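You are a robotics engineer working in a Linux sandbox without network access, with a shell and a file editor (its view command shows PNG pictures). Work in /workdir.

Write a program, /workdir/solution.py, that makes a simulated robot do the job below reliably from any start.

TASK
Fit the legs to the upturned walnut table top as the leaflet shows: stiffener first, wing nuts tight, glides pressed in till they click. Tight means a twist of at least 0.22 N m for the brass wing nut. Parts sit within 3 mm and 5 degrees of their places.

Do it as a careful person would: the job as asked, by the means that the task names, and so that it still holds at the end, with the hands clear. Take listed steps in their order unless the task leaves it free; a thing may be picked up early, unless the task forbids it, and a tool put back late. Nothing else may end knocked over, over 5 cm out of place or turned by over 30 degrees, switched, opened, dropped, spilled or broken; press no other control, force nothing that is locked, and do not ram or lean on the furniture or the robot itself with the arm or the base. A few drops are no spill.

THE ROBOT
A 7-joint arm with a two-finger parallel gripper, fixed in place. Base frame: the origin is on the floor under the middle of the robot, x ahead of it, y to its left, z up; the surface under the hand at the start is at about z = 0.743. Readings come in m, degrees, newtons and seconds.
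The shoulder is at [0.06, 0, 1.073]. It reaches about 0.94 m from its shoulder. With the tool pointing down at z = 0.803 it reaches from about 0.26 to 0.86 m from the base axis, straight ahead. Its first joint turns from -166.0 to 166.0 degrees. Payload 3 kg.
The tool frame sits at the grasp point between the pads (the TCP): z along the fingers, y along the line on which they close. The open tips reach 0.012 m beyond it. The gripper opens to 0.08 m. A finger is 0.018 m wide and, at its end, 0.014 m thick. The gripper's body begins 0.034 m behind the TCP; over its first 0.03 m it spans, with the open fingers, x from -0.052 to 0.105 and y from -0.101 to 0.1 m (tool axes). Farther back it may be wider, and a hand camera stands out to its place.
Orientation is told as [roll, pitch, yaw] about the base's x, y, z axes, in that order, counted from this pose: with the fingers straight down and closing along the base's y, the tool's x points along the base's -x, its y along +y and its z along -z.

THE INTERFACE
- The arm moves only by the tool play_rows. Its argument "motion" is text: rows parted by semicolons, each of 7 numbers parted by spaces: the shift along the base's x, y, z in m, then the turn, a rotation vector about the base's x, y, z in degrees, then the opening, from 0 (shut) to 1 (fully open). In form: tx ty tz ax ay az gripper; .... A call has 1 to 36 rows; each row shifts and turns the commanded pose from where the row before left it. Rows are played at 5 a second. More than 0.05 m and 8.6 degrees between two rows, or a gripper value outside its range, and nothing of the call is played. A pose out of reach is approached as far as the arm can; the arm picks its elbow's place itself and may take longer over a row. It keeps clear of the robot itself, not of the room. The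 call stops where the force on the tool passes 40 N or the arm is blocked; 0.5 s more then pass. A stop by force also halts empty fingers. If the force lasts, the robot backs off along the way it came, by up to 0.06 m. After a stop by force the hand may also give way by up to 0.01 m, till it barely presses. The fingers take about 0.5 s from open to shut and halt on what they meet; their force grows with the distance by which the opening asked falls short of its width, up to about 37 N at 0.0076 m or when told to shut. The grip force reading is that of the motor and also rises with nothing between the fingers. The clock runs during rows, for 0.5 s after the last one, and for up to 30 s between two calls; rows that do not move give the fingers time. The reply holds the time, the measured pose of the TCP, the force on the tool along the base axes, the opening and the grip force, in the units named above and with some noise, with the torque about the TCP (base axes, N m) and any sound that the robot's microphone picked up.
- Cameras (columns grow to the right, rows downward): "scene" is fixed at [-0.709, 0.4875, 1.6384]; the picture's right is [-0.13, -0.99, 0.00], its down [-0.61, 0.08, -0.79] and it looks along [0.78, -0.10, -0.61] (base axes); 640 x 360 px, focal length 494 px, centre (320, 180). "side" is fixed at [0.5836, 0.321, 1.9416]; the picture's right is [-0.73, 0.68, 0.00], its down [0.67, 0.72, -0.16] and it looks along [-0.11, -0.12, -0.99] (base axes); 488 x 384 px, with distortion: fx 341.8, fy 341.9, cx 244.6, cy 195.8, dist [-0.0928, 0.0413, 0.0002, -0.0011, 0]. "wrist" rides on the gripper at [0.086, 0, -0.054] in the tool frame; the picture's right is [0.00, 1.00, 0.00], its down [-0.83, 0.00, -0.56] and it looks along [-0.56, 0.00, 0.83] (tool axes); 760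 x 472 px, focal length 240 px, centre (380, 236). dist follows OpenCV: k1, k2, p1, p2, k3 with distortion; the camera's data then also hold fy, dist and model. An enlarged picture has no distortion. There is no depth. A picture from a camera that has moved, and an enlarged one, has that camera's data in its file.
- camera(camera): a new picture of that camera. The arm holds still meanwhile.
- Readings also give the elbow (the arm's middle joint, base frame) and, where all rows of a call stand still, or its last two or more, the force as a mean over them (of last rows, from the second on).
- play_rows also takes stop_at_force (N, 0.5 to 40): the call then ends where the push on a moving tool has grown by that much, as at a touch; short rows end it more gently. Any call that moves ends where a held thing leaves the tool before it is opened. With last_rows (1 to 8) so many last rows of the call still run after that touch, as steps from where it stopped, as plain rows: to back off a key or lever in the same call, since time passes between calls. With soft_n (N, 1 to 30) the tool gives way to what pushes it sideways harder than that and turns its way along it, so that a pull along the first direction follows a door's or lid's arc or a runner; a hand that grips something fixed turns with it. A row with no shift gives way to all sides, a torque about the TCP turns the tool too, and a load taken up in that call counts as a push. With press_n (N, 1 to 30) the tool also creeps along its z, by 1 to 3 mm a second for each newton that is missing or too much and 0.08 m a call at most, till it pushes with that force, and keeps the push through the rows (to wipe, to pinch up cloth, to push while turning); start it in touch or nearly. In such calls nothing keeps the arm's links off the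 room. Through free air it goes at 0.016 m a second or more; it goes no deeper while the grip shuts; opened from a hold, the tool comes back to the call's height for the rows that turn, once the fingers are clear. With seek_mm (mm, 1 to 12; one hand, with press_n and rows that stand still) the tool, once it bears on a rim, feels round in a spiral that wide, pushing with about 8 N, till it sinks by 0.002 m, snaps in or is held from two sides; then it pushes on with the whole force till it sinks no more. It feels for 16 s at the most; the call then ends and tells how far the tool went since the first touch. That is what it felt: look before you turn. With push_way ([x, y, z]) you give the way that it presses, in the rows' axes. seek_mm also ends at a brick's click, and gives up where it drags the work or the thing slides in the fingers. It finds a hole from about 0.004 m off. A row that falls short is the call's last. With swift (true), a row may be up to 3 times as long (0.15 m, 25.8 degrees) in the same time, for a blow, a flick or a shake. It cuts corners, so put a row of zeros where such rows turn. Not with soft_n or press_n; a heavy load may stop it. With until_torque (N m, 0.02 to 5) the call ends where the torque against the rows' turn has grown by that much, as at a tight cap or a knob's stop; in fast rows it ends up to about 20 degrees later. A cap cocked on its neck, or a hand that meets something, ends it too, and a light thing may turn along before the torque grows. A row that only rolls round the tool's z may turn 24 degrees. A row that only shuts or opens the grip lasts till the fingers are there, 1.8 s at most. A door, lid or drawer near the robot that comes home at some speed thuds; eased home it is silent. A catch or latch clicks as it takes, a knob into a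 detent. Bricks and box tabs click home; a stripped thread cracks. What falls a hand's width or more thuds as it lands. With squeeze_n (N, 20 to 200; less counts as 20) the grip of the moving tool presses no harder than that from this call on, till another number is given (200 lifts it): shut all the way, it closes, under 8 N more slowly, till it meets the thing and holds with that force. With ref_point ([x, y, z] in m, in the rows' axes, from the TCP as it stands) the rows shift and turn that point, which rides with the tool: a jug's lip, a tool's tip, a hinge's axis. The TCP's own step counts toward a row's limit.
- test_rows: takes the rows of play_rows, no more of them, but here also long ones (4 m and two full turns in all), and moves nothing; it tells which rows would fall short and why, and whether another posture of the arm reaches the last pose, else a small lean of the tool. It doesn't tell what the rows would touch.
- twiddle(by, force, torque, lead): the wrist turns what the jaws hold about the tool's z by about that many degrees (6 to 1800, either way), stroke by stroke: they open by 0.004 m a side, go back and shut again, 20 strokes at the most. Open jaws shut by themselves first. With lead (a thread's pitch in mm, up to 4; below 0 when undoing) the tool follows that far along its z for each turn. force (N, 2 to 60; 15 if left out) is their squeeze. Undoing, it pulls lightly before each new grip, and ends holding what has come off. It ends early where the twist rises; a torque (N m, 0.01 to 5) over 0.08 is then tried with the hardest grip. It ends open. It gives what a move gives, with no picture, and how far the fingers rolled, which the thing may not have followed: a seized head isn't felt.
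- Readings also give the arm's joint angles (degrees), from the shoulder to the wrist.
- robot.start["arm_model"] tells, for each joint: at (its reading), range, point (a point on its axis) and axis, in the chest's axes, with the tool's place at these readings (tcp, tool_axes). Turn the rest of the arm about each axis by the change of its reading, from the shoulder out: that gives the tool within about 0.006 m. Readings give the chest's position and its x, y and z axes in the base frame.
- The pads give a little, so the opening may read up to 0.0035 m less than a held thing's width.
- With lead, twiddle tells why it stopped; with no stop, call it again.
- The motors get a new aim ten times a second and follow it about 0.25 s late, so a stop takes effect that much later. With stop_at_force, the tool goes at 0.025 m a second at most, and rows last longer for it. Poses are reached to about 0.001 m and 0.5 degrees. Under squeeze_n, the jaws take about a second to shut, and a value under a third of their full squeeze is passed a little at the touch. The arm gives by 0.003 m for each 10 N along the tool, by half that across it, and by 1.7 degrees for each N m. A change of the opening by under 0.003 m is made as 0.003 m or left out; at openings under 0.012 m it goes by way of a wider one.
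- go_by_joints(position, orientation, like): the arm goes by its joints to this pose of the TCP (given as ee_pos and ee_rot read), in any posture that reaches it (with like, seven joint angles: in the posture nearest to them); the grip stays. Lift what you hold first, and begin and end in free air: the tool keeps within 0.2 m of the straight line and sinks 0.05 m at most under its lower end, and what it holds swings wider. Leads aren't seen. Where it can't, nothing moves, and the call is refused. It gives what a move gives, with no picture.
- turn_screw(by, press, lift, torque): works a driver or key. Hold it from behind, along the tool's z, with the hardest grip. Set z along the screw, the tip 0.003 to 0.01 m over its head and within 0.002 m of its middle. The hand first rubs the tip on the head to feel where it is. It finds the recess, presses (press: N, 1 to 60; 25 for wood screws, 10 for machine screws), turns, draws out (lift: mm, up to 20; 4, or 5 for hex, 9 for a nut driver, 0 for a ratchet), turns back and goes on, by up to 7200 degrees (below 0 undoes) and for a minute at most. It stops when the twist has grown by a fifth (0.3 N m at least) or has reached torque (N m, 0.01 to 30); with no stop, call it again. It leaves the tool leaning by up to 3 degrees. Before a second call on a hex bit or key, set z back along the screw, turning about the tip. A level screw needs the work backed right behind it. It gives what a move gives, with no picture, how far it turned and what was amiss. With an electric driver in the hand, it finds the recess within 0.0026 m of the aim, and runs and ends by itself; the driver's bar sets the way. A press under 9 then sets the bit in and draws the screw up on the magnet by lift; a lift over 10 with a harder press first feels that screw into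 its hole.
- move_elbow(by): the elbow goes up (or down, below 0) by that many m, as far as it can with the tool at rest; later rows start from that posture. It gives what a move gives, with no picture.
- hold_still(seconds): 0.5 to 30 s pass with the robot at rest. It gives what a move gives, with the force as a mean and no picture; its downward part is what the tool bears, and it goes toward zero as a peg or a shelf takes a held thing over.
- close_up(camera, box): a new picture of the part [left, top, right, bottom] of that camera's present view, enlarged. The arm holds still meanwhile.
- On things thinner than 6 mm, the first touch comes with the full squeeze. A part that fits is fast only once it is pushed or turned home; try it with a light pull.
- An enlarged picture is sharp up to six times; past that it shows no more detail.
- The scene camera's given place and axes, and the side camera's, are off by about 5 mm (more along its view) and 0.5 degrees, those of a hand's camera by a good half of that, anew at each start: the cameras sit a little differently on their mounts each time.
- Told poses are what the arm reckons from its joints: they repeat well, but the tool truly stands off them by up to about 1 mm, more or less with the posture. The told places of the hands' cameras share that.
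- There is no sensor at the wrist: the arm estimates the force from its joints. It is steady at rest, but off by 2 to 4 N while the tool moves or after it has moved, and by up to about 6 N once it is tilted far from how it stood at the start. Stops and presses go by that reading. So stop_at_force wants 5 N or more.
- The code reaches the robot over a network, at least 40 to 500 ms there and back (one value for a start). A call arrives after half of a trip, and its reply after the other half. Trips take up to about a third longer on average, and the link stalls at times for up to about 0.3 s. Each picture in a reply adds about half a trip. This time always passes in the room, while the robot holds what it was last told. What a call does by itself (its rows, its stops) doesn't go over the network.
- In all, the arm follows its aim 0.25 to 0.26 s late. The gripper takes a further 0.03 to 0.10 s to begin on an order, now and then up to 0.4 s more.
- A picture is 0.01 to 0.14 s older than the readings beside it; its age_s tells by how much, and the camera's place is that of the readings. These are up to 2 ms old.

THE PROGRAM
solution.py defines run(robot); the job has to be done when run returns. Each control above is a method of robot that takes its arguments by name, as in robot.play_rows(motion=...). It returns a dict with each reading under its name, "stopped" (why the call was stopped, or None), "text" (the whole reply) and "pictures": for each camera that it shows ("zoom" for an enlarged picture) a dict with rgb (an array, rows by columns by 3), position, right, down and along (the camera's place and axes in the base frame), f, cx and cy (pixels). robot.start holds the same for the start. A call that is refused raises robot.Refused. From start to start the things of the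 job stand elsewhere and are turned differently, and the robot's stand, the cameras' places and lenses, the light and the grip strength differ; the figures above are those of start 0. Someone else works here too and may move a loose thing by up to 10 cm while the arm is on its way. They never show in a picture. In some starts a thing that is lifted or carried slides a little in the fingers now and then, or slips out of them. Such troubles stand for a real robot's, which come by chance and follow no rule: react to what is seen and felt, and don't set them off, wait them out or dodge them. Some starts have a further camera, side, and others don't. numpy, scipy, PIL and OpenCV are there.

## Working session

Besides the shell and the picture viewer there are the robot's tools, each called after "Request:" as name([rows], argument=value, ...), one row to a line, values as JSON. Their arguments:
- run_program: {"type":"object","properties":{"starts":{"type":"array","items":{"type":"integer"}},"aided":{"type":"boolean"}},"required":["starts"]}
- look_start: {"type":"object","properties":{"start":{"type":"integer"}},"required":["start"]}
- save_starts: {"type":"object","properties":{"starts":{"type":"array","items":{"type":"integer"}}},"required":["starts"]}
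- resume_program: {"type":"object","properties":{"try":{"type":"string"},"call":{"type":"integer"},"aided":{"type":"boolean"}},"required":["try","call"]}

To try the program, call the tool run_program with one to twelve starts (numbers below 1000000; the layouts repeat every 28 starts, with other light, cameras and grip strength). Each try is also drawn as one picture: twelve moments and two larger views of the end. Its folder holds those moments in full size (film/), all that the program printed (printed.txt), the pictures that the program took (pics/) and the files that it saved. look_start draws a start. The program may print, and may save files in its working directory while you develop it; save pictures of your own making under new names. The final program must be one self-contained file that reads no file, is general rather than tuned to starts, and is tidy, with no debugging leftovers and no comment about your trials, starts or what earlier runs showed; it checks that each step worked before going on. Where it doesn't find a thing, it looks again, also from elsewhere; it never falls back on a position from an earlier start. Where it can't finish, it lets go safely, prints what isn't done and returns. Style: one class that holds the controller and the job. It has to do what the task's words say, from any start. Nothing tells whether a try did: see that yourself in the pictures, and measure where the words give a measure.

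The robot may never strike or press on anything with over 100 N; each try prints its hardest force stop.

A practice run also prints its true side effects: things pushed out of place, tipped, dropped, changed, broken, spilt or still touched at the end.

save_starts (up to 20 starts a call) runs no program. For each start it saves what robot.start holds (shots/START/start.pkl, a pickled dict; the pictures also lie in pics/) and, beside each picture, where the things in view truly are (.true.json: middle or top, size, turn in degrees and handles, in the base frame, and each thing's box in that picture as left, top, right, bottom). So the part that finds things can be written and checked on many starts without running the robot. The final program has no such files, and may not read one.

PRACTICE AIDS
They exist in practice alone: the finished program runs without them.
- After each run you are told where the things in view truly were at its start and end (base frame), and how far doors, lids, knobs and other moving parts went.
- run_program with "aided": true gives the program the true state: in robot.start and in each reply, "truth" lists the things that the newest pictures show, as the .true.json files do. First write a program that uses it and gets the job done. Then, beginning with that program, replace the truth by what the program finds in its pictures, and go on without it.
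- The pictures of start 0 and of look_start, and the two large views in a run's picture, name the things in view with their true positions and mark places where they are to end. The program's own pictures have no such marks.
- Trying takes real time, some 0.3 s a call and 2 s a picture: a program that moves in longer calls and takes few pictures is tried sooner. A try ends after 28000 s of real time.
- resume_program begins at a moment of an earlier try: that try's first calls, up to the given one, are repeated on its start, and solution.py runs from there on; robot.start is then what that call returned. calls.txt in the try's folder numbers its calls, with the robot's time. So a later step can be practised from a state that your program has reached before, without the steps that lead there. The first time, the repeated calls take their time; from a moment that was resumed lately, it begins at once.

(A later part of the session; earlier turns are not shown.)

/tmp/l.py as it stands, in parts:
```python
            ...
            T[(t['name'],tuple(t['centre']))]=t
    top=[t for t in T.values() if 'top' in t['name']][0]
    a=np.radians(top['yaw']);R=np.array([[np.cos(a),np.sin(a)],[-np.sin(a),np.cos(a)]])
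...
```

```bash
cd /workdir; for s in 3 4 5; do for c in scene wrist side; do python3 -c "
import json;print($s,'$c',sorted(set(t['name'] for t in json.load(open('shots/$s/pics/000_$c.true.json'))['things'])))"; done; done
sed -i "s/top=\[t for t in T.values() if 'top' in t\['name'\]\]\[0\]/top=max(T.values(),key=lambda t:t['size'][0]*t['size'][1])/" /tmp/l.py; python3 /tmp/l.py
```

```text
3 scene ['brass wing nut', 'fittings holder', 'steel leg frame', 'steel stiffener', 'white glide', 'wide washer']
3 wrist ['brass wing nut', 'fittings holder', 'steel leg frame', 'steel stiffener', 'white glide', 'wide washer']
3 side ['brass wing nut', 'fittings holder', 'steel leg frame', 'steel stiffener', 'white glide', 'wide washer']
4 scene ['brass wing nut', 'fittings holder', 'steel leg frame', 'steel stiffener', 'white glide', 'wide washer']
4 wrist ['brass wing nut', 'fittings holder', 'steel leg frame', 'steel stiffener', 'white glide', 'wide washer']
4 side ['brass wing nut', 'fittings holder', 'steel leg frame', 'steel stiffener', 'white glide', 'wide washer']
5 scene ['brass wing nut', 'steel leg frame', 'steel stiffener', 'walnut table top', 'white glide', 'wide washer']
5 wrist ['brass wing nut', 'steel leg frame', 'steel stiffener', 'walnut table top', 'white glide', 'wide washer']
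5 side ['brass wing nut', 'steel leg frame', 'steel stiffener', 'walnut table top', 'white glide', 'wide washer']
== 3 [0.0896, 0.458, 1.0515] [67.0, -14.6, 18.6, 136.9, 5.5, 57.1, 82.0] [('scene', (360, 640), [-0.3, 0.72, 2.03], 450.9), ('side', (384, 488), [0.35, -0.2, 2.2], 412.3)]

   brass wing nut [0.039, 0.016, 0.021] [0.74, 0.761]: r0.58 (0.76 -0.13) y100 ; r0.74 (0.76 0.09) y-71 ; r0.78 (0.84 0.08) y157 ; r0.85 (0.68 0.27) y-134 ; 
   fittings holder [0.104, 0.24, 0.026] [0.74, 0.766]: r0.58 (0.00 0.00) y-45 ; 
   steel leg frame [0.048, 0.274, 0.12] [0.74, 0.86]: r0.53 (0.10 -0.00) y-46 ; r0.61 (0.63 0.02) y-43 ; 
   steel stiffener [0.3, 0.014, 0.014] [0.74, 0.754]: r0.64 (0.71 0.00) y47 ; 
   white glide [0.026, 0.026, 0.021] [0.74, 0.761]: r0.70 (-0.12 0.07) y118 ; r0.32 (0.24 -0.18) y-158 ; r0.81 (0.04 0.28) y171 ; r0.75 (0.12 0.24) y-109 ; 
   wide washer [0.024, 0.024, 0.002] [0.766, 0.768]: r0.49 (0.03 -0.09) y-45 ; [0.132, 0.561, 0.753]
== 4 [0.1523, 0.5222, 1.0702] [79.5, -2.9, 0.4, 122.1, 0.1, 60.6, 79.9] [('scene', (360, 640), [-0.11, 0.95, 1.49], 322.0), ('side', (384, 488), [0.21, 0.19, 1.86], 385.0)]

   brass wing nut [0.039, 0.016, 0.021] [0.74, 0.761]: r0.66 (0.76 -0.16) y-61 ; r0.77 (0.84 -0.10) y-131 ; r0.86 (0.81 0.05) y-105 ; r0.91 (0.87 0.06) y-87 ; 
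   fittings holder [0.104, 0.24, 0.026] [0.74, 0.766]: r0.72 (0.00 0.00) y-45 ; 
   steel leg frame [0.048, 0.274, 0.12] [0.74, 0.86]: r0.72 (0.10 0.04) y-43 ; r0.71 (0.63 -0.02) y-44 ; 
   steel stiffener [0.3, 0.014, 0.014] [0.74, 0.754]: r0.84 (0.74 0.07) y51 ; 
   white glide [0.026, 0.026, 0.021] [0.74, 0.761]: r0.58 (-0.01 -0.16) y-58 ; r0.77 (-0.12 -0.02) y-28 ; r0.48 (0.28 -0.17) y-57 ; r0.91 (0.07 0.23) y-152 ; 
   wide washer [0.024, 0.024, 0.002] [0.766, 0.768]: r0.63 (0.03 -0.09) y-45 ; [0.241, 0.679, 0.753]
== 5 [0.4391, 0.2053, 1.0662] [27.7, -19.7, 0.7, 140.4, 0.4, 59.4, 28.3] [('scene', (360, 640), [-0.45, 0.42, 1.44], 464.9), ('side', (384, 488), [0.06, 0.03, 2.23], 468.1)]

   brass wing nut [0.039, 0.016, 0.021] [0.74, 0.761]: r0.73 (0.37 -0.01) y-129 ; r0.76 (0.49 -0.11) y72 ; r0.82 (0.41 0.07) y-176 ; r0.89 (0.43 0.15) y118 ; 
   steel leg frame [0.048, 0.274, 0.12] [0.74, 0.86]: r0.65 (-0.28 0.08) y-48 ; r0.69 (0.29 0.01) y-44 ; 
   steel stiffener [0.3, 0.014, 0.014] [0.74, 0.754]: r0.59 (0.34 -0.18) y-48 ; 
   walnut table top [0.4, 0.29, 0.047] [0.743, 0.79]: r0.56 (0.00 0.00) y-45 ; 
   white glide [0.026, 0.026, 0.021] [0.74, 0.761]: r0.50 (-0.42 -0.15) y-138 ; r0.67 (-0.51 -0.01) y148 ; r0.45 (-0.28 -0.13) y150 ; r0.80 (-0.45 0.18) y38 t180; 
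   wide washer [0.024, 0.024, 0.002] [0.766, 0.768]: r0.54 (-0.37 -0.08) y-44 ; [0.474, 0.304, 0.766]
== 6 [0.1536, 0.4292, 1.0587] [76.4, -17.8, 1.3, 139.8, 0.5, 58.0, 77.4] [('scene', (360, 640), [0.06, 1.12, 1.54], 331.4), ('side', (384, 488), [0.1, 0.35, 1.92], 341.3)]

   brass wing nut [0.039, 0.016, 0.021] [0.74, 0.761]: r0.64 (0.76 -0.10) y82 ; r0.70 (0.85 -0.11) y-103 ; r0.80 (0.72 0.12) y-136 ; r0.86 (0.66 0.20) y-103 ; 
   fittings holder [0.104, 0.24, 0.026] [0.74, 0.766]: r0.70 (0.00 0.00) y-45 ; 
   steel leg frame [0.048, 0.274, 0.12] [0.74, 0.86]: r0.61 (0.10 -0.05) y-42 ; r0.67 (0.65 -0.00) y-46 ; 
   steel stiffener [0.3, 0.014, 0.014] [0.74, 0.754]: r0.42 (0.47 -0.19) y-45 ; 
   white glide [0.026, 0.026, 0.021] [0.74, 0.761]: r0.72 (-0.12 -0.07) y155 ; r0.79 (-0.10 0.03) y24 ; r0.85 (0.00 0.17) y-36 ; r0.81 (0.10 0.16) y-137 ; 
   wide washer [0.024, 0.024, 0.002] [0.766, 0.768]: r0.61 (0.03 -0.09) y-45 ; [0.17, 0.683, 0.753]
== 7 [-0.0715, 0.4042, 1.045] [82.7, -21.3, 24.4, 143.3, 10.3, 56.8, 99.8] [('scene', (360, 640), [-0.54, 0.56, 2.0], 494.5), ('side', (384, 488), [0.2, 0.03, 1.9], 429.3)]

   brass wing nut [0.039, 0.016, 0.021] [0.74, 0.761]: r0.40 (0.55 -0.20) y102 ; r0.62 (0.87 -0.17) y-164 ; r0.64 (0.83 -0.09) y-99 ; r0.68 (0.75 0.02) y-138 ; 
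   fittings holder [0.104, 0.24, 0.026] [0.74, 0.766]: r0.69 (0.00 0.00) y-45 ; 
   steel leg frame [0.048, 0.274, 0.12] [0.74, 0.86]: r0.64 (0.10 -0.00) y-43 ; r0.60 (0.67 -0.03) y-46 ; 
   steel stiffener [0.3, 0.014, 0.014] [0.74, 0.754]: r0.79 (0.70 0.16) y-43 ; 
   white glide [0.026, 0.026, 0.021] [0.74, 0.761]: r0.76 (-0.14 -0.04) y-102 ; r0.56 (0.01 -0.17) y12 ; r0.50 (0.09 -0.18) y-51 ; r0.87 (-0.03 0.19) y-16 ; 
   wide washer [0.024, 0.024, 0.002] [0.766, 0.768]: r0.61 (0.03 -0.09) y-45 ; [0.116, 0.685, 0.753]
== 8 [0.5189, 0.0885, 1.0193] [8.1, -10.1, 2.7, 138.2, 0.6, 51.8, 10.5] [('scene', (360, 640), [-0.44, 0.48, 1.95], 460.8), ('side', (384, 488), [0.57, 0.37, 1.93], 334.6)]

   brass wing nut [0.039, 0.016, 0.021] [0.74, 0.761]: r0.62 (0.33 -0.13) y71 ; r0.69 (0.38 -0.08) y-36 ; r0.75 (0.51 -0.13) y23 ; r0.93 (0.41 0.20) y-75 ; 
   steel leg frame [0.048, 0.274, 0.12] [0.74, 0.86]: r0.69 (-0.27 0.06) y-44 ; r0.68 (0.26 -0.01) y-42 ; 
   steel stiffener [0.3, 0.014, 0.014] [0.74, 0.754]: r0.88 (0.48 0.08) y-140 ; 
   walnut table top [0.4, 0.29, 0.047] [0.743, 0.79]: r0.60 (0.00 0.00) y-45 ; 
   white glide [0.026, 0.026, 0.021] [0.74, 0.761]: r0.56 (-0.42 -0.16) y40 ; r0.80 (-0.52 0.06) y-119 ; r0.79 (-0.46 0.08) y86 ; r0.82 (-0.36 0.16) y-102 ; 
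   wide washer [0.024, 0.024, 0.002] [0.766, 0.768]: r0.58 (-0.35 -0.09) y-45 ; [0.474, 0.375, 0.766]
== 9 [0.3823, -0.1479, 1.0161] [-21.8, -30.8, -2.9, 157.5, -1.9, 53.2, -23.1] [('scene', (360, 640), [0.51, 0.86, 1.52], 326.5), ('side', (384, 488), [0.23, 0.02, 1.86], 356.6)]

   brass wing nut [0.039, 0.016, 0.021] [0.74, 0.761]: r0.60 (0.45 -0.18) y-172 ; r0.67 (0.41 -0.05) y170 ; r0.76 (0.39 0.06) y105 ; r0.85 (0.42 0.15) y-131 ; 
   steel leg frame [0.048, 0.274, 0.12] [0.74, 0.86]: r0.67 (-0.26 0.00) y-92 ; r0.70 (0.27 0.06) y-94 ; 
   steel stiffener [0.3, 0.014, 0.014] [0.74, 0.754]: r0.65 (0.34 -0.03) y-2 ; 
   walnut table top [0.4, 0.29, 0.047] [0.743, 0.79]: r0.60 (0.00 0.00) y-90 ; 
   white glide [0.026, 0.026, 0.021] [0.74, 0.761]: r0.52 (-0.27 -0.17) y-91 ; r0.59 (-0.37 -0.17) y158 ; r0.69 (-0.50 -0.15) y-18 ; r0.93 (-0.32 0.26) y-73 ; 
   wide washer [0.024, 0.024, 0.002] [0.766, 0.768]: r0.67 (-0.37 -0.06) y-89 ; [0.6, 0.03, 0.766]
== 10 [0.2636, 0.4284, 0.9874] [64.2, -5.9, 0.4, 138.9, 0.1, 47.0, 64.6] [('scene', (360, 640), [0.51, 0.94, 1.71], 379.1), ('side', (384, 488), [0.19, 0.2, 1.88], 394.0)]

   brass wing nut [0.039, 0.016, 0.021] [0.74, 0.761]: r0.52 (0.40 -0.14) y105 ; r0.59 (0.42 -0.05) y161 ; r0.63 (0.38 0.03) y28 ; r0.75 (0.38 0.16) y64 ; 
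   steel leg frame [0.048, 0.274, 0.12] [0.74, 0.86]: r0.57 (-0.26 -0.01) y-46 ; r0.67 (0.28 0.12) y-43 ; 
   steel stiffener [0.3, 0.014, 0.014] [0.74, 0.754]: r0.57 (0.33 -0.02) y44 ; 
   walnut table top [0.4, 0.29, 0.047] [0.743, 0.79]: r0.50 (0.00 0.00) y-45 ; 
   white glide [0.026, 0.026, 0.021] [0.74, 0.761]: r0.72 (-0.50 -0.01) y70 ; r0.44 (-0.27 -0.18) y43 ; r0.82 (-0.52 0.11) y-112 ; r0.84 (-0.26 0.29) y154 ; 
   wide washer [0.024, 0.024, 0.002] [0.766, 0.768]: r0.56 (-0.35 -0.08) y-46 ; [0.332, 0.375, 0.766]
== 11 [0.4353, 0.2587, 1.0151] [34.5, -11.6, 0.1, 140.5, 0.0, 51.1, 34.6] [('scene', (360, 640), [-0.21, 1.1, 1.42], 342.0), ('side', (384, 488), [-1.0, 1.07, 1.79], 468.1)]

   brass wing nut [0.039, 0.016, 0.021] [0.74, 0.761]: r0.64 (0.42 -0.14) y127 ; r0.67 (0.48 -0.15) y-172 ; r0.81 (0.46 0.04) y-70 ; r0.84 (0.44 0.09) y12 ; 
   steel leg frame [0.048, 0.274, 0.12] [0.74, 0.86]: r0.73 (-0.28 0.01) y-43 ; r0.63 (0.27 -0.06) y-40 ; 
   steel stiffener [0.3, 0.014, 0.014] [0.74, 0.754]: r0.73 (0.35 0.00) y45 ; 
   walnut table top [0.4, 0.29, 0.047] [0.743, 0.79]: r0.65 (0.00 0.00) y-45 ; 
   white glide [0.026, 0.026, 0.021] [0.74, 0.761]: r0.79 (-0.52 -0.09) y-133 ; r0.64 (-0.40 -0.17) y40 ; r0.58 (-0.33 -0.20) y-178 ; r0.89 (-0.35 0.15) y-138 ; 
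   wide washer [0.024, 0.024, 0.002] [0.766, 0.768]: r0.68 (-0.35 -0.09) y-45 ; [0.439, 0.481, 0.766]
== 12 [0.4849, -0.1266, 1.0504] [-0.7, -17.2, -15.3, 139.8, -5.3, 56.8, -12.4] [('scene', (360, 640), [0.04, 0.75, 1.52], 343.7), ('side', (384, 488), [0.13, 0.0, 2.23], 468.1)]

   brass wing nut [0.039, 0.016, 0.021] [0.74, 0.761]: r0.45 (0.36 -0.16) y107 ; r0.58 (0.34 0.02) y54 ; r0.68 (0.48 0.05) y-144 ; r0.72 (0.20 0.21) y162 ; 
   steel leg frame [0.048, 0.274, 0.12] [0.74, 0.86]: r0.57 (-0.26 -0.04) y-90 ; r0.53 (0.27 -0.00) y-88 ; 
   steel stiffener [0.3, 0.014, 0.014] [0.74, 0.754]: r0.78 (0.40 0.21) y171 ; 
   walnut table top [0.4, 0.29, 0.047] [0.743, 0.79]: r0.51 (0.00 0.00) y-90 ; 
   white glide [0.026, 0.026, 0.021] [0.74, 0.761]: r0.67 (-0.48 -0.13) y145 ; r0.77 (-0.48 0.03) y-105 ; r0.77 (-0.27 0.18) y16 ; r0.89 (-0.49 0.18) y-79 ; 
   wide washer [0.024, 0.024, 0.002] [0.766, 0.768]: r0.58 (-0.34 -0.10) y-91 ; [0.5, 0.08, 0.766]
== 13 [0.2765, 0.3989, 0.9921] [60.8, -9.8, 0.8, 142.5, 0.2, 47.3, 61.5] [('scene', (360, 640), [-0.64, 0.66, 1.78], 467.9), ('side', (384, 488), [0.17, 0.13, 1.9], 387.1)]

   brass wing nut [0.039, 0.016, 0.021] [0.74, 0.761]: r0.49 (0.27 -0.10) y21 ; r0.65 (0.51 -0.12) y-83 ; r0.71 (0.49 -0.00) y107 ; r0.85 (0.45 0.21) y110 ; 
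   steel leg frame [0.048, 0.274, 0.12] [0.74, 0.86]: r0.58 (-0.26 0.02) y-45 ; r0.75 (0.27 0.19) y136 ; 
   steel stiffener [0.3, 0.014, 0.014] [0.74, 0.754]: r0.66 (0.35 0.05) y45 ; 
   walnut table top [0.4, 0.29, 0.047] [0.743, 0.79]: r0.50 (0.00 0.00) y-45 ; 
   white glide [0.026, 0.026, 0.021] [0.74, 0.761]: r0.61 (-0.50 -0.12) y-15 ; r0.67 (-0.50 -0.03) y-62 ; r0.46 (-0.33 -0.16) y53 ; r0.84 (-0.32 0.29) y82 ; 
   wide washer [0.024, 0.024, 0.002] [0.766, 0.768]: r0.53 (-0.35 -0.08) y-48 ; [0.368, 0.339, 0.766]
```

View /tmp/a.png

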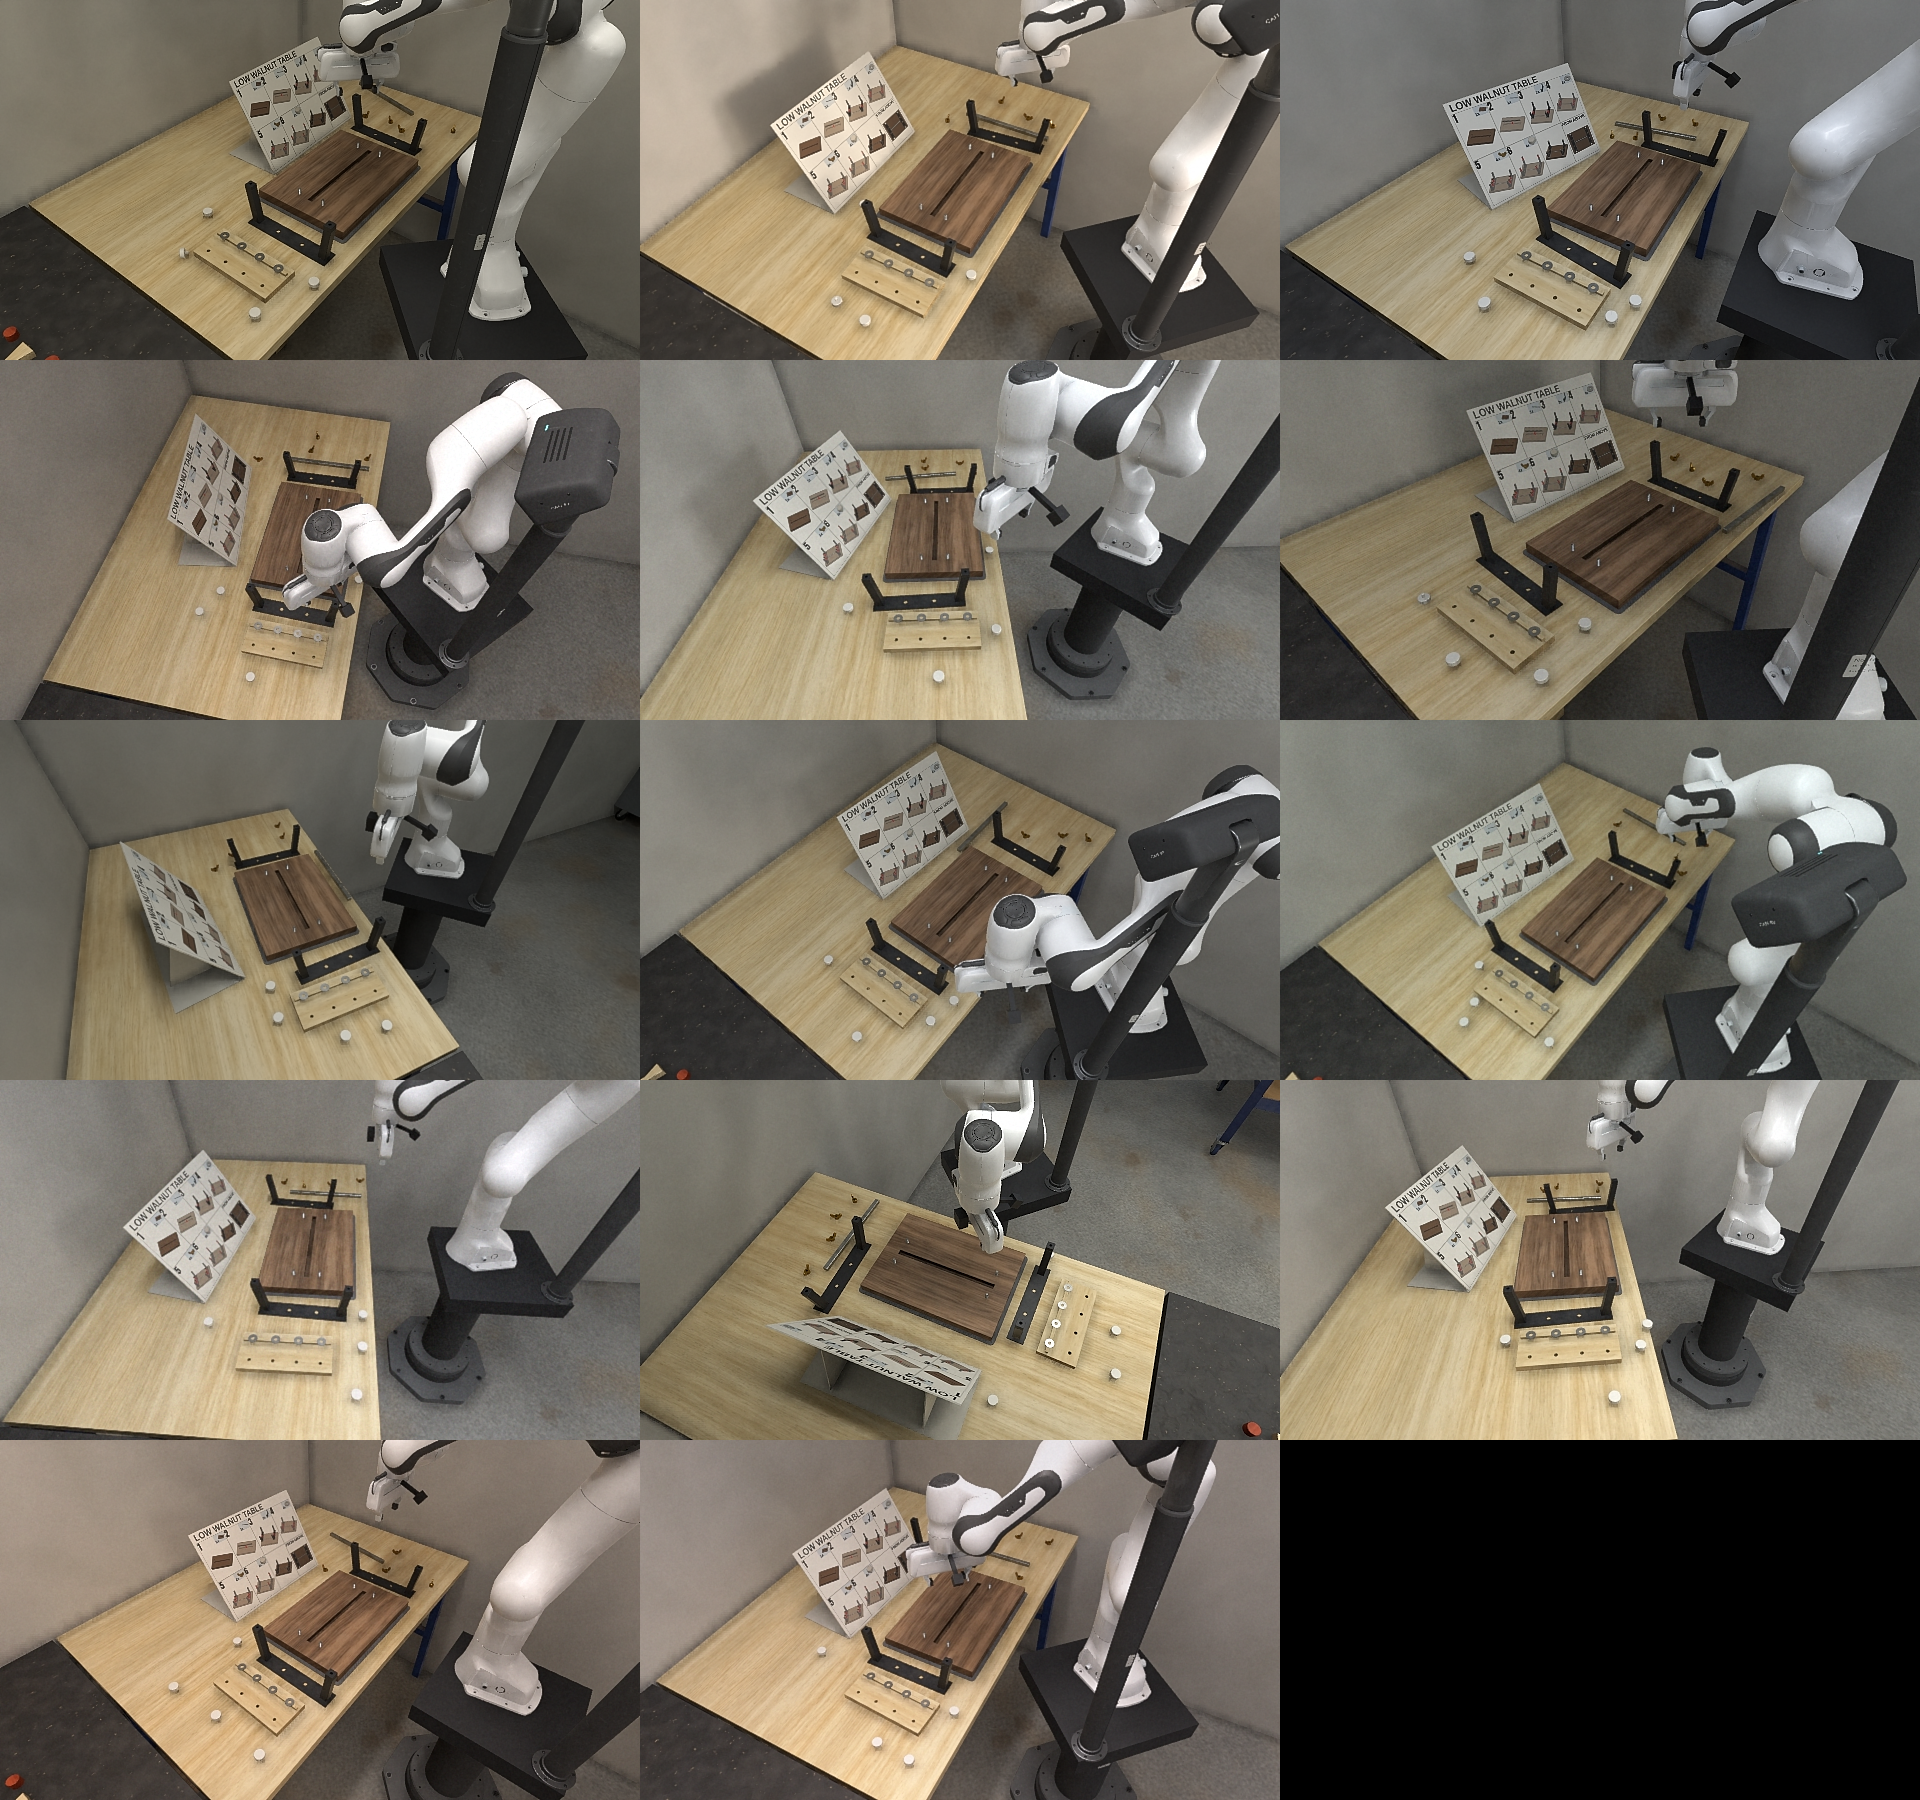

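View /tmp/b.png

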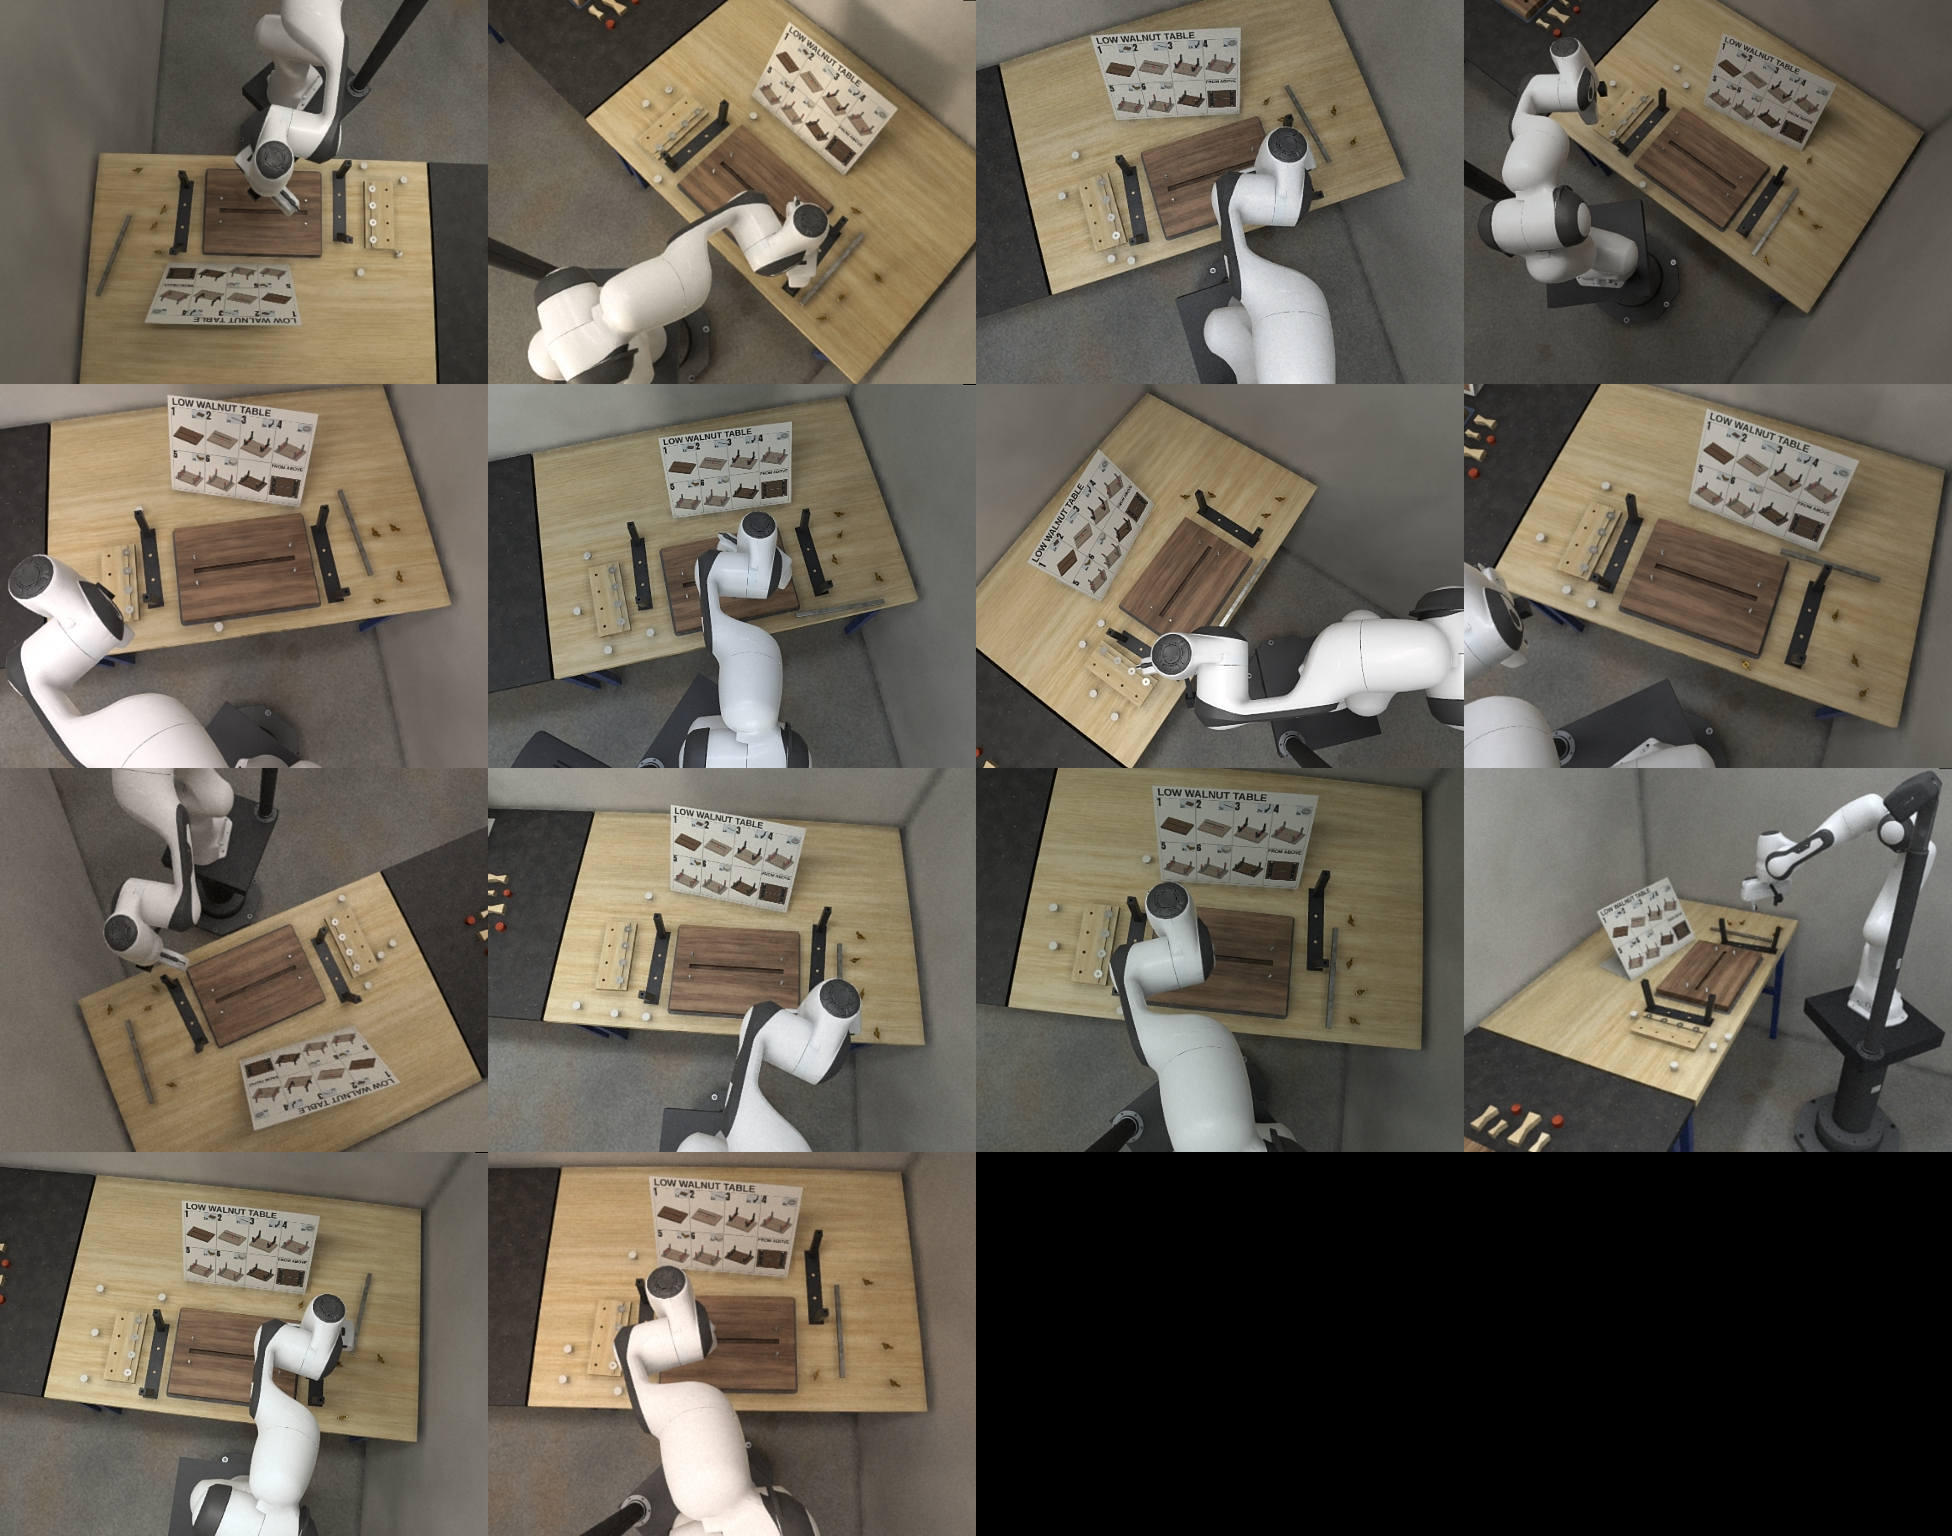

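```bash
cd /workdir; cat > solution.py <<'E'
import numpy as np, time, os, pickle
from scipy.spatial.transform import Rotation as Rot
R0=np.diag([-1.,1,-1])
def Rof(e): return Rot.from_euler('xyz',e,degrees=True).as_matrix()@R0
class C:
    def __init__(s,robot):
        s.r=robot; s.last=robot.start; s.g=1.0; s.n=0
    def pose(s): return np.array(s.last['ee_pos']),Rof(s.last['ee_rot'])
    def go(s,p,e,g=None,step=0.04,**k):
        if g is not None: s.g=g
        p0,Ra=s.pose(); d=np.array(p)-p0; rv=Rot.from_matrix(Rof(e)@Ra.T).as_rotvec(degrees=True)
        n=int(max(1,np.ceil(np.linalg.norm(d)/step),np.ceil(np.linalg.norm(rv)/8)))
        row=' '.join('%.6f'%v for v in [*(d/n),*(rv/n),s.g])
        t=time.time()
        s.last=s.r.play_rows(motion=';'.join([row]*n),**k)
        print('go',np.round(p,4),e,'->',s.last['ee_pos'],s.last['ee_rot'],s.last['force'],s.last['joint angles'],s.last['stopped'],list(s.last.get('pictures',{})),'%.1f'%(time.time()-t),s.last['clock'])
    def zoom(s,P,half):
        p,R=s.pose()
        c=p+R@[0.086,0,-0.054]; M=np.array([R@[0,1,0],R@[-0.83,0,-0.56],R@[-0.56,0,0.83]])
        q=M@(np.array(P)-c); u=380+240*q[0]/q[2]; v=236+240*q[1]/q[2]
        t=time.time()
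        r=s.r.close_up(camera='wrist',box=[int(u-half*1.61),int(v-half),int(u+half*1.61),int(v+half)])
        print('zoom',r['text'],{k:v for k,v in r['pictures']['zoom'].items() if k!='rgb'},'%.1f'%(time.time()-t))
def run(robot):
    print(os.getcwd(),os.listdir('.'))
    c=C(robot)
    c.go([0.48,0.31,1.0],[0,0,45]); print(c.last['text'])
    c.go([0.52,0.35,0.98],[0,-25,45])
    c.zoom([0.64,0.48,0.86],110)
    c.go([0.48,0.31,1.0],[0,0,45])
    c.go([0.33,0.375,0.86],[0,0,45])
    c.zoom([0.33,0.375,0.77],80)
    c.go([0.33,0.375,0.98],[0,0,45])
    c.go([0.222,0.44,0.95],[0,0,45])
    c.zoom([0.222,0.44,0.80],150)
    c.go([0.165,0.54,0.95],[0,0,45])
    c.go([0.186,0.561,0.81],[0,0,135])
    c.zoom([0.186,0.561,0.767],60)
    c.go([0.194,0.702,0.81],[0,0,135])
    c.zoom([0.194,0.702,0.753],40)
    c.go([0.194,0.702,0.81],[0,0,90])
    c.zoom([0.194,0.702,0.753],40)
    c.go([0.194,0.702,0.99],[0,0,90])
    c.go([0.45,0.2,1.0],[0,0,0])
    c.go([0.661,-0.154,1.0],[0,0,0])
    c.go([0.661,-0.154,0.80],[0,0,59])
    c.zoom([0.661,-0.154,0.75],40)
    c.go([0.661,-0.154,0.80],[0,0,59],g=0)
    c.zoom([0.661,-0.154,0.80],60)
E
```

```text
(no output)
```

Request:
run_program(starts=[0], aided=false)

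```text
start 0: the program ran to its end; ended at 32 s after 23 calls; force stops 0; side effects: none; picture: runs/004_start0/film.png
truly, at the start (base frame, m): steel stiffener middle [0.922, 0.018, 0.747], turned -153.0 degrees; steel leg frame middle [0.222, 0.44, 0.8], turned -45.0 degrees; steel leg frame middle [0.651, 0.084, 0.8], turned -48.0 degrees; wide washer middle [0.1, 0.477, 0.767], turned -46.0 degrees; wide washer middle [0.143, 0.519, 0.767], turned -46.0 degrees; wide washer middle [0.186, 0.561, 0.767], turned -46.0 degrees; wide washer middle [0.228, 0.603, 0.767], turned -46.0 degrees; brass wing nut middle [0.688, 0.02, 0.75], turned 21.0 degrees; white glide middle [0.339, 0.652, 0.75], turned -149.0 degrees; brass wing nut middle [0.799, 0.119, 0.75], turned -50.0 degrees; white glide middle [0.056, 0.399, 0.75], turned 61.0 degrees; brass wing nut middle [0.661, -0.154, 0.75], turned 149.0 degrees; white glide middle [-0.012, 0.537, 0.75], turned 122.0 degrees; brass wing nut middle [0.75, 0.04, 0.75], turned -175.0 degrees; white glide middle [0.194, 0.702, 0.753], turned -1.0 degrees; walnut table top middle [0.438, 0.269, 0.766], turned -45.0 degrees
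truly, at the end (base frame, m): steel stiffener middle [0.922, 0.018, 0.747], turned -153.0 degrees; steel leg frame middle [0.222, 0.44, 0.8], turned -45.0 degrees; steel leg frame middle [0.651, 0.084, 0.8], turned -48.0 degrees; wide washer middle [0.1, 0.477, 0.767], turned -46.0 degrees; wide washer middle [0.143, 0.519, 0.767], turned -46.0 degrees; wide washer middle [0.186, 0.561, 0.767], turned -46.0 degrees; wide washer middle [0.228, 0.603, 0.767], turned -46.0 degrees; brass wing nut middle [0.688, 0.02, 0.75], turned 21.0 degrees; white glide middle [0.339, 0.652, 0.75], turned -149.0 degrees; brass wing nut middle [0.799, 0.119, 0.75], turned -50.0 degrees; white glide middle [0.056, 0.399, 0.75], turned 61.0 degrees; brass wing nut middle [0.661, -0.154, 0.75], turned 149.0 degrees; white glide middle [-0.012, 0.537, 0.75], turned 122.0 degrees; brass wing nut middle [0.75, 0.04, 0.75], turned -175.0 degrees; white glide middle [0.194, 0.702, 0.753], turned -1.0 degrees
74, 0.5018, 0.8644]), 'right': array([-0.7025, -0.7116,  0.0009]), 'down': array([-0.5891,  0.5823,  0.5603]), 'along': array([-0.3993,  0.3931, -0.8283]), 'f': 942.7, 'cx': 374.1, 'cy': 110.1, 'age_s': 0.038} 0.7
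go [0.194 0.702 0.81 ] [0, 0, 135] -> [0.1932, 0.7011, 0.8094] [0.0, 0.3, 134.7] [-1.1, -0.1, -0.4] [59.4, 52.0, 25.2, 84.2, -26.3, 49.9, -41.5] None [] 0.6 16.7
zoom 5.89 times; it has an f, cx and cy of its own {'position': array([0.2531, 0.6407, 0.8643]), 'right': array([-0.7086, -0.7056, -0.0017]), 'down': array([-0.5862,  0.5875,  0.5578]), 'along': array([-0.3926,  0.3964, -0.8299]), 'f': 1412.0, 'cx': 394.7, 'cy': 141.7, 'age_s': 0.018} 0.5
go [0.194 0.702 0.81 ] [0, 0, 90] -> [0.1946, 0.7023, 0.8109] [-0.3, -0.3, 90.2] [-1.4, 0.4, 0.3] [65.2, 50.0, 17.5, 84.8, -18.5, 47.7, -1.0] None [] 0.8 19.4
zoom 5.90 times; it has an f, cx and cy of its own {'position': array([0.1938, 0.6164, 0.8646]), 'right': array([-1.    , -0.0066, -0.0068]), 'down': array([-0.0092,  0.8242,  0.5662]), 'along': array([ 0.0018,  0.5662, -0.8242]), 'f': 1414.1, 'cx': 374.1, 'cy': 153.4, 'age_s': 0.031} 0.6
go [0.194 0.702 0.99 ] [0, 0, 90] -> [0.1942, 0.7017, 0.9892] [0.1, -0.1, 90.2] [-0.6, 1.1, -0.5] [62.6, 35.7, 21.8, 81.7, -13.7, 65.1, -3.8] None [] 0.9 21.9
go [0.45 0.2  1.  ] [0, 0, 0] -> [0.4504, 0.2008, 0.9999] [0.1, 0.0, -0.2] [-2.0, 0.7, -0.1] [30.3, -13.2, -3.1, 144.6, -0.8, 48.5, 28.0] None [] 1.3 25.5
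go [ 0.661 -0.154  1.   ] [0, 0, 0] -> [0.6606, -0.154, 1.0001] [0.2, 0.1, -0.2] [-1.8, 0.4, -1.4] [6.5, 17.6, -22.7, 107.5, 8.2, 56.6, -19.6] None [] 1.0 28.4
go [ 0.661 -0.154  0.8  ] [0, 0, 59] -> [0.6613, -0.1536, 0.8003] [-0.4, 0.2, 59.5] [-2.2, 0.3, 0.8] [-4.9, 36.1, -9.3, 110.8, 9.4, 33.6, -79.9] None [] 1.0 30.6
zoom 5.89 times; it has an f, cx and cy of its own {'position': array([ 0.6162, -0.227 ,  0.8544]), 'right': array([-0.8627,  0.5058, -0.0069]), 'down': array([0.4159, 0.7171, 0.5592]), 'along': array([ 0.2878,  0.4795, -0.829 ]), 'f': 1412.0, 'cx': 377.1, 'cy': 106.4, 'age_s': 0.037} 0.7
go [ 0.661 -0.154  0.8  ] [0, 0, 59] -> [0.6609, -0.1541, 0.8] [0.1, -0.2, 58.8] [-1.0, 0.0, -0.5] [-5.4, 36.2, -9.1, 110.5, 9.9, 34.1, -79.8] None [] 0.5 32.1
zoom 3.93 times; it has an f, cx and cy of its own {'position': array([ 0.6156, -0.2277,  0.854 ]), 'right': array([-8.568e-01,  5.157e-01,  5.000e-04]), 'down': array([0.4258, 0.7067, 0.565 ]), 'along': array([ 0.291 ,  0.4844, -0.8251]), 'f': 942.7, 'cx': 382.0, 'cy': -180.9, 'age_s': 0.025} 0.6
```

```bash
cd /workdir; cut -c1-250 runs/004_start0/printed.txt | head -32; ls runs/004_start0/pics
```

```text
/workdir/runs/004_start0 ['.link', 'solution.py', 'printed.txt', 'pics']
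go [0.48 0.31 1.  ] [0, 0, 45] -> [0.4806, 0.3108, 0.9997] [-0.2, 0.1, 45.2] [-1.2, 0.6, -0.4] [35.5, 0.7, 1.0, 128.9, -0.2, 50.4, -8.5] None [] 0.6 1.8
clock: 1.8
ee_pos: [0.4806, 0.3108, 0.9997]
ee_rot: [-0.2, 0.1, 45.2]
force: [-1.2, 0.6, -0.4]
torque: [-0.12, -0.24, -0.04]
gripper_width: 0.0799
finger_force: 0.1
joint angles: [35.5, 0.7, 1.0, 128.9, -0.2, 50.4, -8.5]
elbow: [0.1301, 0.0511, 1.388]
joints allow a turn about the tool's z of: [120.0, -200.0]
chest position: [0.0001, 0.0002, 1.0731]
chest axes: [[1.0, 0.0, -0.0002], [0.0, 1.0, -0.0001], [0.0002, 0.0001, 1.0]]
go [0.52 0.35 0.98] [0, -25, 45] -> [0.5195, 0.3494, 0.9805] [0.2, -25.0, 44.9] [0.1, 1.0, 0.0] [35.2, 4.6, 2.8, 136.8, 12.0, 14.0, -18.0] None [] 0.5 3.2
zoom 2.15 times; it has an f, cx and cy of its own {'position': array([0.4464, 0.2787, 0.9926]), 'right': array([-0.7085,  0.7057,  0.0018]), 'down': array([0.3615, 0.3606, 0.8598]), 'along': array([ 0.6062,  0.6097, -0.5106]), 'f': 514.2, 'cx': 369.
go [0.48 0.31 1.  ] [0, 0, 45] -> [0.4802, 0.3105, 0.9993] [-0.1, -0.2, 44.8] [-0.9, -0.5, -0.3] [35.2, 0.5, 1.2, 129.2, -0.1, 50.1, -8.3] None [] 0.6 4.7
go [0.33  0.375 0.86 ] [0, 0, 45] -> [0.3297, 0.3753, 0.8611] [0.1, 0.2, 45.1] [-1.5, 0.3, -0.3] [44.1, 8.5, 9.7, 144.8, -2.8, 27.0, 11.1] None [] 0.6 6.5
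zoom 2.95 times; it has an f, cx and cy of its own {'position': array([0.2684, 0.3147, 0.9154]), 'right': array([-0.7104,  0.7038,  0.0021]), 'down': array([0.584 , 0.5877, 0.5599]), 'along': array([ 0.3929,  0.399 , -0.8285]), 'f': 707.0, 'cx': 384.
go [0.33  0.375 0.98 ] [0, 0, 45] -> [0.3295, 0.3747, 0.9797] [0.3, 0.1, 45.2] [-1.4, 0.8, -0.2] [43.2, -7.4, 11.0, 141.7, 2.4, 45.7, 7.3] None [] 0.6 7.9
go [0.222 0.44  0.95 ] [0, 0, 45] -> [0.2215, 0.4394, 0.9498] [-0.4, -0.1, 44.8] [-1.0, 0.8, -0.2] [49.4, -3.1, 20.5, 141.9, 1.0, 41.0, 24.3] None [] 0.5 9.3
zoom 1.57 times; it has an f, cx and cy of its own {'position': array([0.1594, 0.3791, 1.0039]), 'right': array([-0.7072,  0.707 , -0.0069]), 'down': array([0.5807, 0.5864, 0.5647]), 'along': array([ 0.4033,  0.3954, -0.8253]), 'f': 377.1, 'cx': 379.
go [0.165 0.54  0.95 ] [0, 0, 45] -> [0.1657, 0.54, 0.9499] [0.2, -0.1, 44.9] [-0.8, 0.0, -1.0] [54.4, 10.3, 24.8, 125.9, -5.9, 44.7, 38.2] None [] 0.9 11.4
go [0.186 0.561 0.81 ] [0, 0, 135] -> [0.187, 0.5618, 0.8097] [0.1, 0.1, 135.3] [-1.3, -0.6, -0.6] [49.2, 32.8, 27.1, 120.0, -26.9, 33.2, -39.8] None [] 1.1 15.2
zoom 3.93 times; it has an f, cx and cy of its own {'position': array([0.2474, 0.5018, 0.8644]), 'right': array([-0.7025, -0.7116,  0.0009]), 'down': array([-0.5891,  0.5823,  0.5603]), 'along': array([-0.3993,  0.3931, -0.8283]), 'f': 942.7, 'cx': 3
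go [0.194 0.702 0.81 ] [0, 0, 135] -> [0.1932, 0.7011, 0.8094] [0.0, 0.3, 134.7] [-1.1, -0.1, -0.4] [59.4, 52.0, 25.2, 84.2, -26.3, 49.9, -41.5] None [] 0.6 16.7
zoom 5.89 times; it has an f, cx and cy of its own {'position': array([0.2531, 0.6407, 0.8643]), 'right': array([-0.7086, -0.7056, -0.0017]), 'down': array([-0.5862,  0.5875,  0.5578]), 'along': array([-0.3926,  0.3964, -0.8299]), 'f': 1412.0, 'cx': 
go [0.194 0.702 0.81 ] [0, 0, 90] -> [0.1946, 0.7023, 0.8109] [-0.3, -0.3, 90.2] [-1.4, 0.4, 0.3] [65.2, 50.0, 17.5, 84.8, -18.5, 47.7, -1.0] None [] 0.8 19.4
zoom 5.90 times; it has an f, cx and cy of its own {'position': array([0.1938, 0.6164, 0.8646]), 'right': array([-1.    , -0.0066, -0.0068]), 'down': array([-0.0092,  0.8242,  0.5662]), 'along': array([ 0.0018,  0.5662, -0.8242]), 'f': 1414.1, 'cx': 
go [0.194 0.702 0.99 ] [0, 0, 90] -> [0.1942, 0.7017, 0.9892] [0.1, -0.1, 90.2] [-0.6, 1.1, -0.5] [62.6, 35.7, 21.8, 81.7, -13.7, 65.1, -3.8] None [] 0.9 21.9
go [0.45 0.2  1.  ] [0, 0, 0] -> [0.4504, 0.2008, 0.9999] [0.1, 0.0, -0.2] [-2.0, 0.7, -0.1] [30.3, -13.2, -3.1, 144.6, -0.8, 48.5, 28.0] None [] 1.3 25.5
go [ 0.661 -0.154  1.   ] [0, 0, 0] -> [0.6606, -0.154, 1.0001] [0.2, 0.1, -0.2] [-1.8, 0.4, -1.4] [6.5, 17.6, -22.7, 107.5, 8.2, 56.6, -19.6] None [] 1.0 28.4
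000_scene.json
000_scene.png
000_side.json
000_side.png
000_wrist.json
000_wrist.png
003_zoom.json
003_zoom.png
007_zoom.json
007_zoom.png
010_zoom.json
010_zoom.png
014_zoom.json
014_zoom.png
016_zoom.json
016_zoom.png
018_zoom.json
018_zoom.png
025_zoom.json
025_zoom.png
027_zoom.json
027_zoom.png
```

```bash
cd /workdir; cat > mont.py <<'E'
import sys,cv2,numpy as np
# usage: mont.py out cols width files...
out,cols,w=sys.argv[1],int(sys.argv[2]),int(sys.argv[3])
ims=[]
for f in sys.argv[4:]:
    im=cv2.imread(f); h=int(round(im.shape[0]*w/im.shape[1])); im=cv2.resize(im,(w,h),interpolation=cv2.INTER_AREA)
    cv2.putText(im,f.split('/')[-1][:-4],(3,14),0,0.45,(0,0,255),1); ims.append(im)
H=max(i.shape[0] for i in ims)
ims=[cv2.copyMakeBorder(i,0,H-i.shape[0],0,0,0) for i in ims]
while len(ims)%cols: ims.append(ims[0]*0)
cv2.imwrite(out,np.vstack([np.hstack(ims[i:i+cols]) for i in range(0,len(ims),cols)]))
E
python3 mont.py /tmp/a.png 2 760 runs/004_start0/pics/*zoom.png
```

```text
(no output)
```

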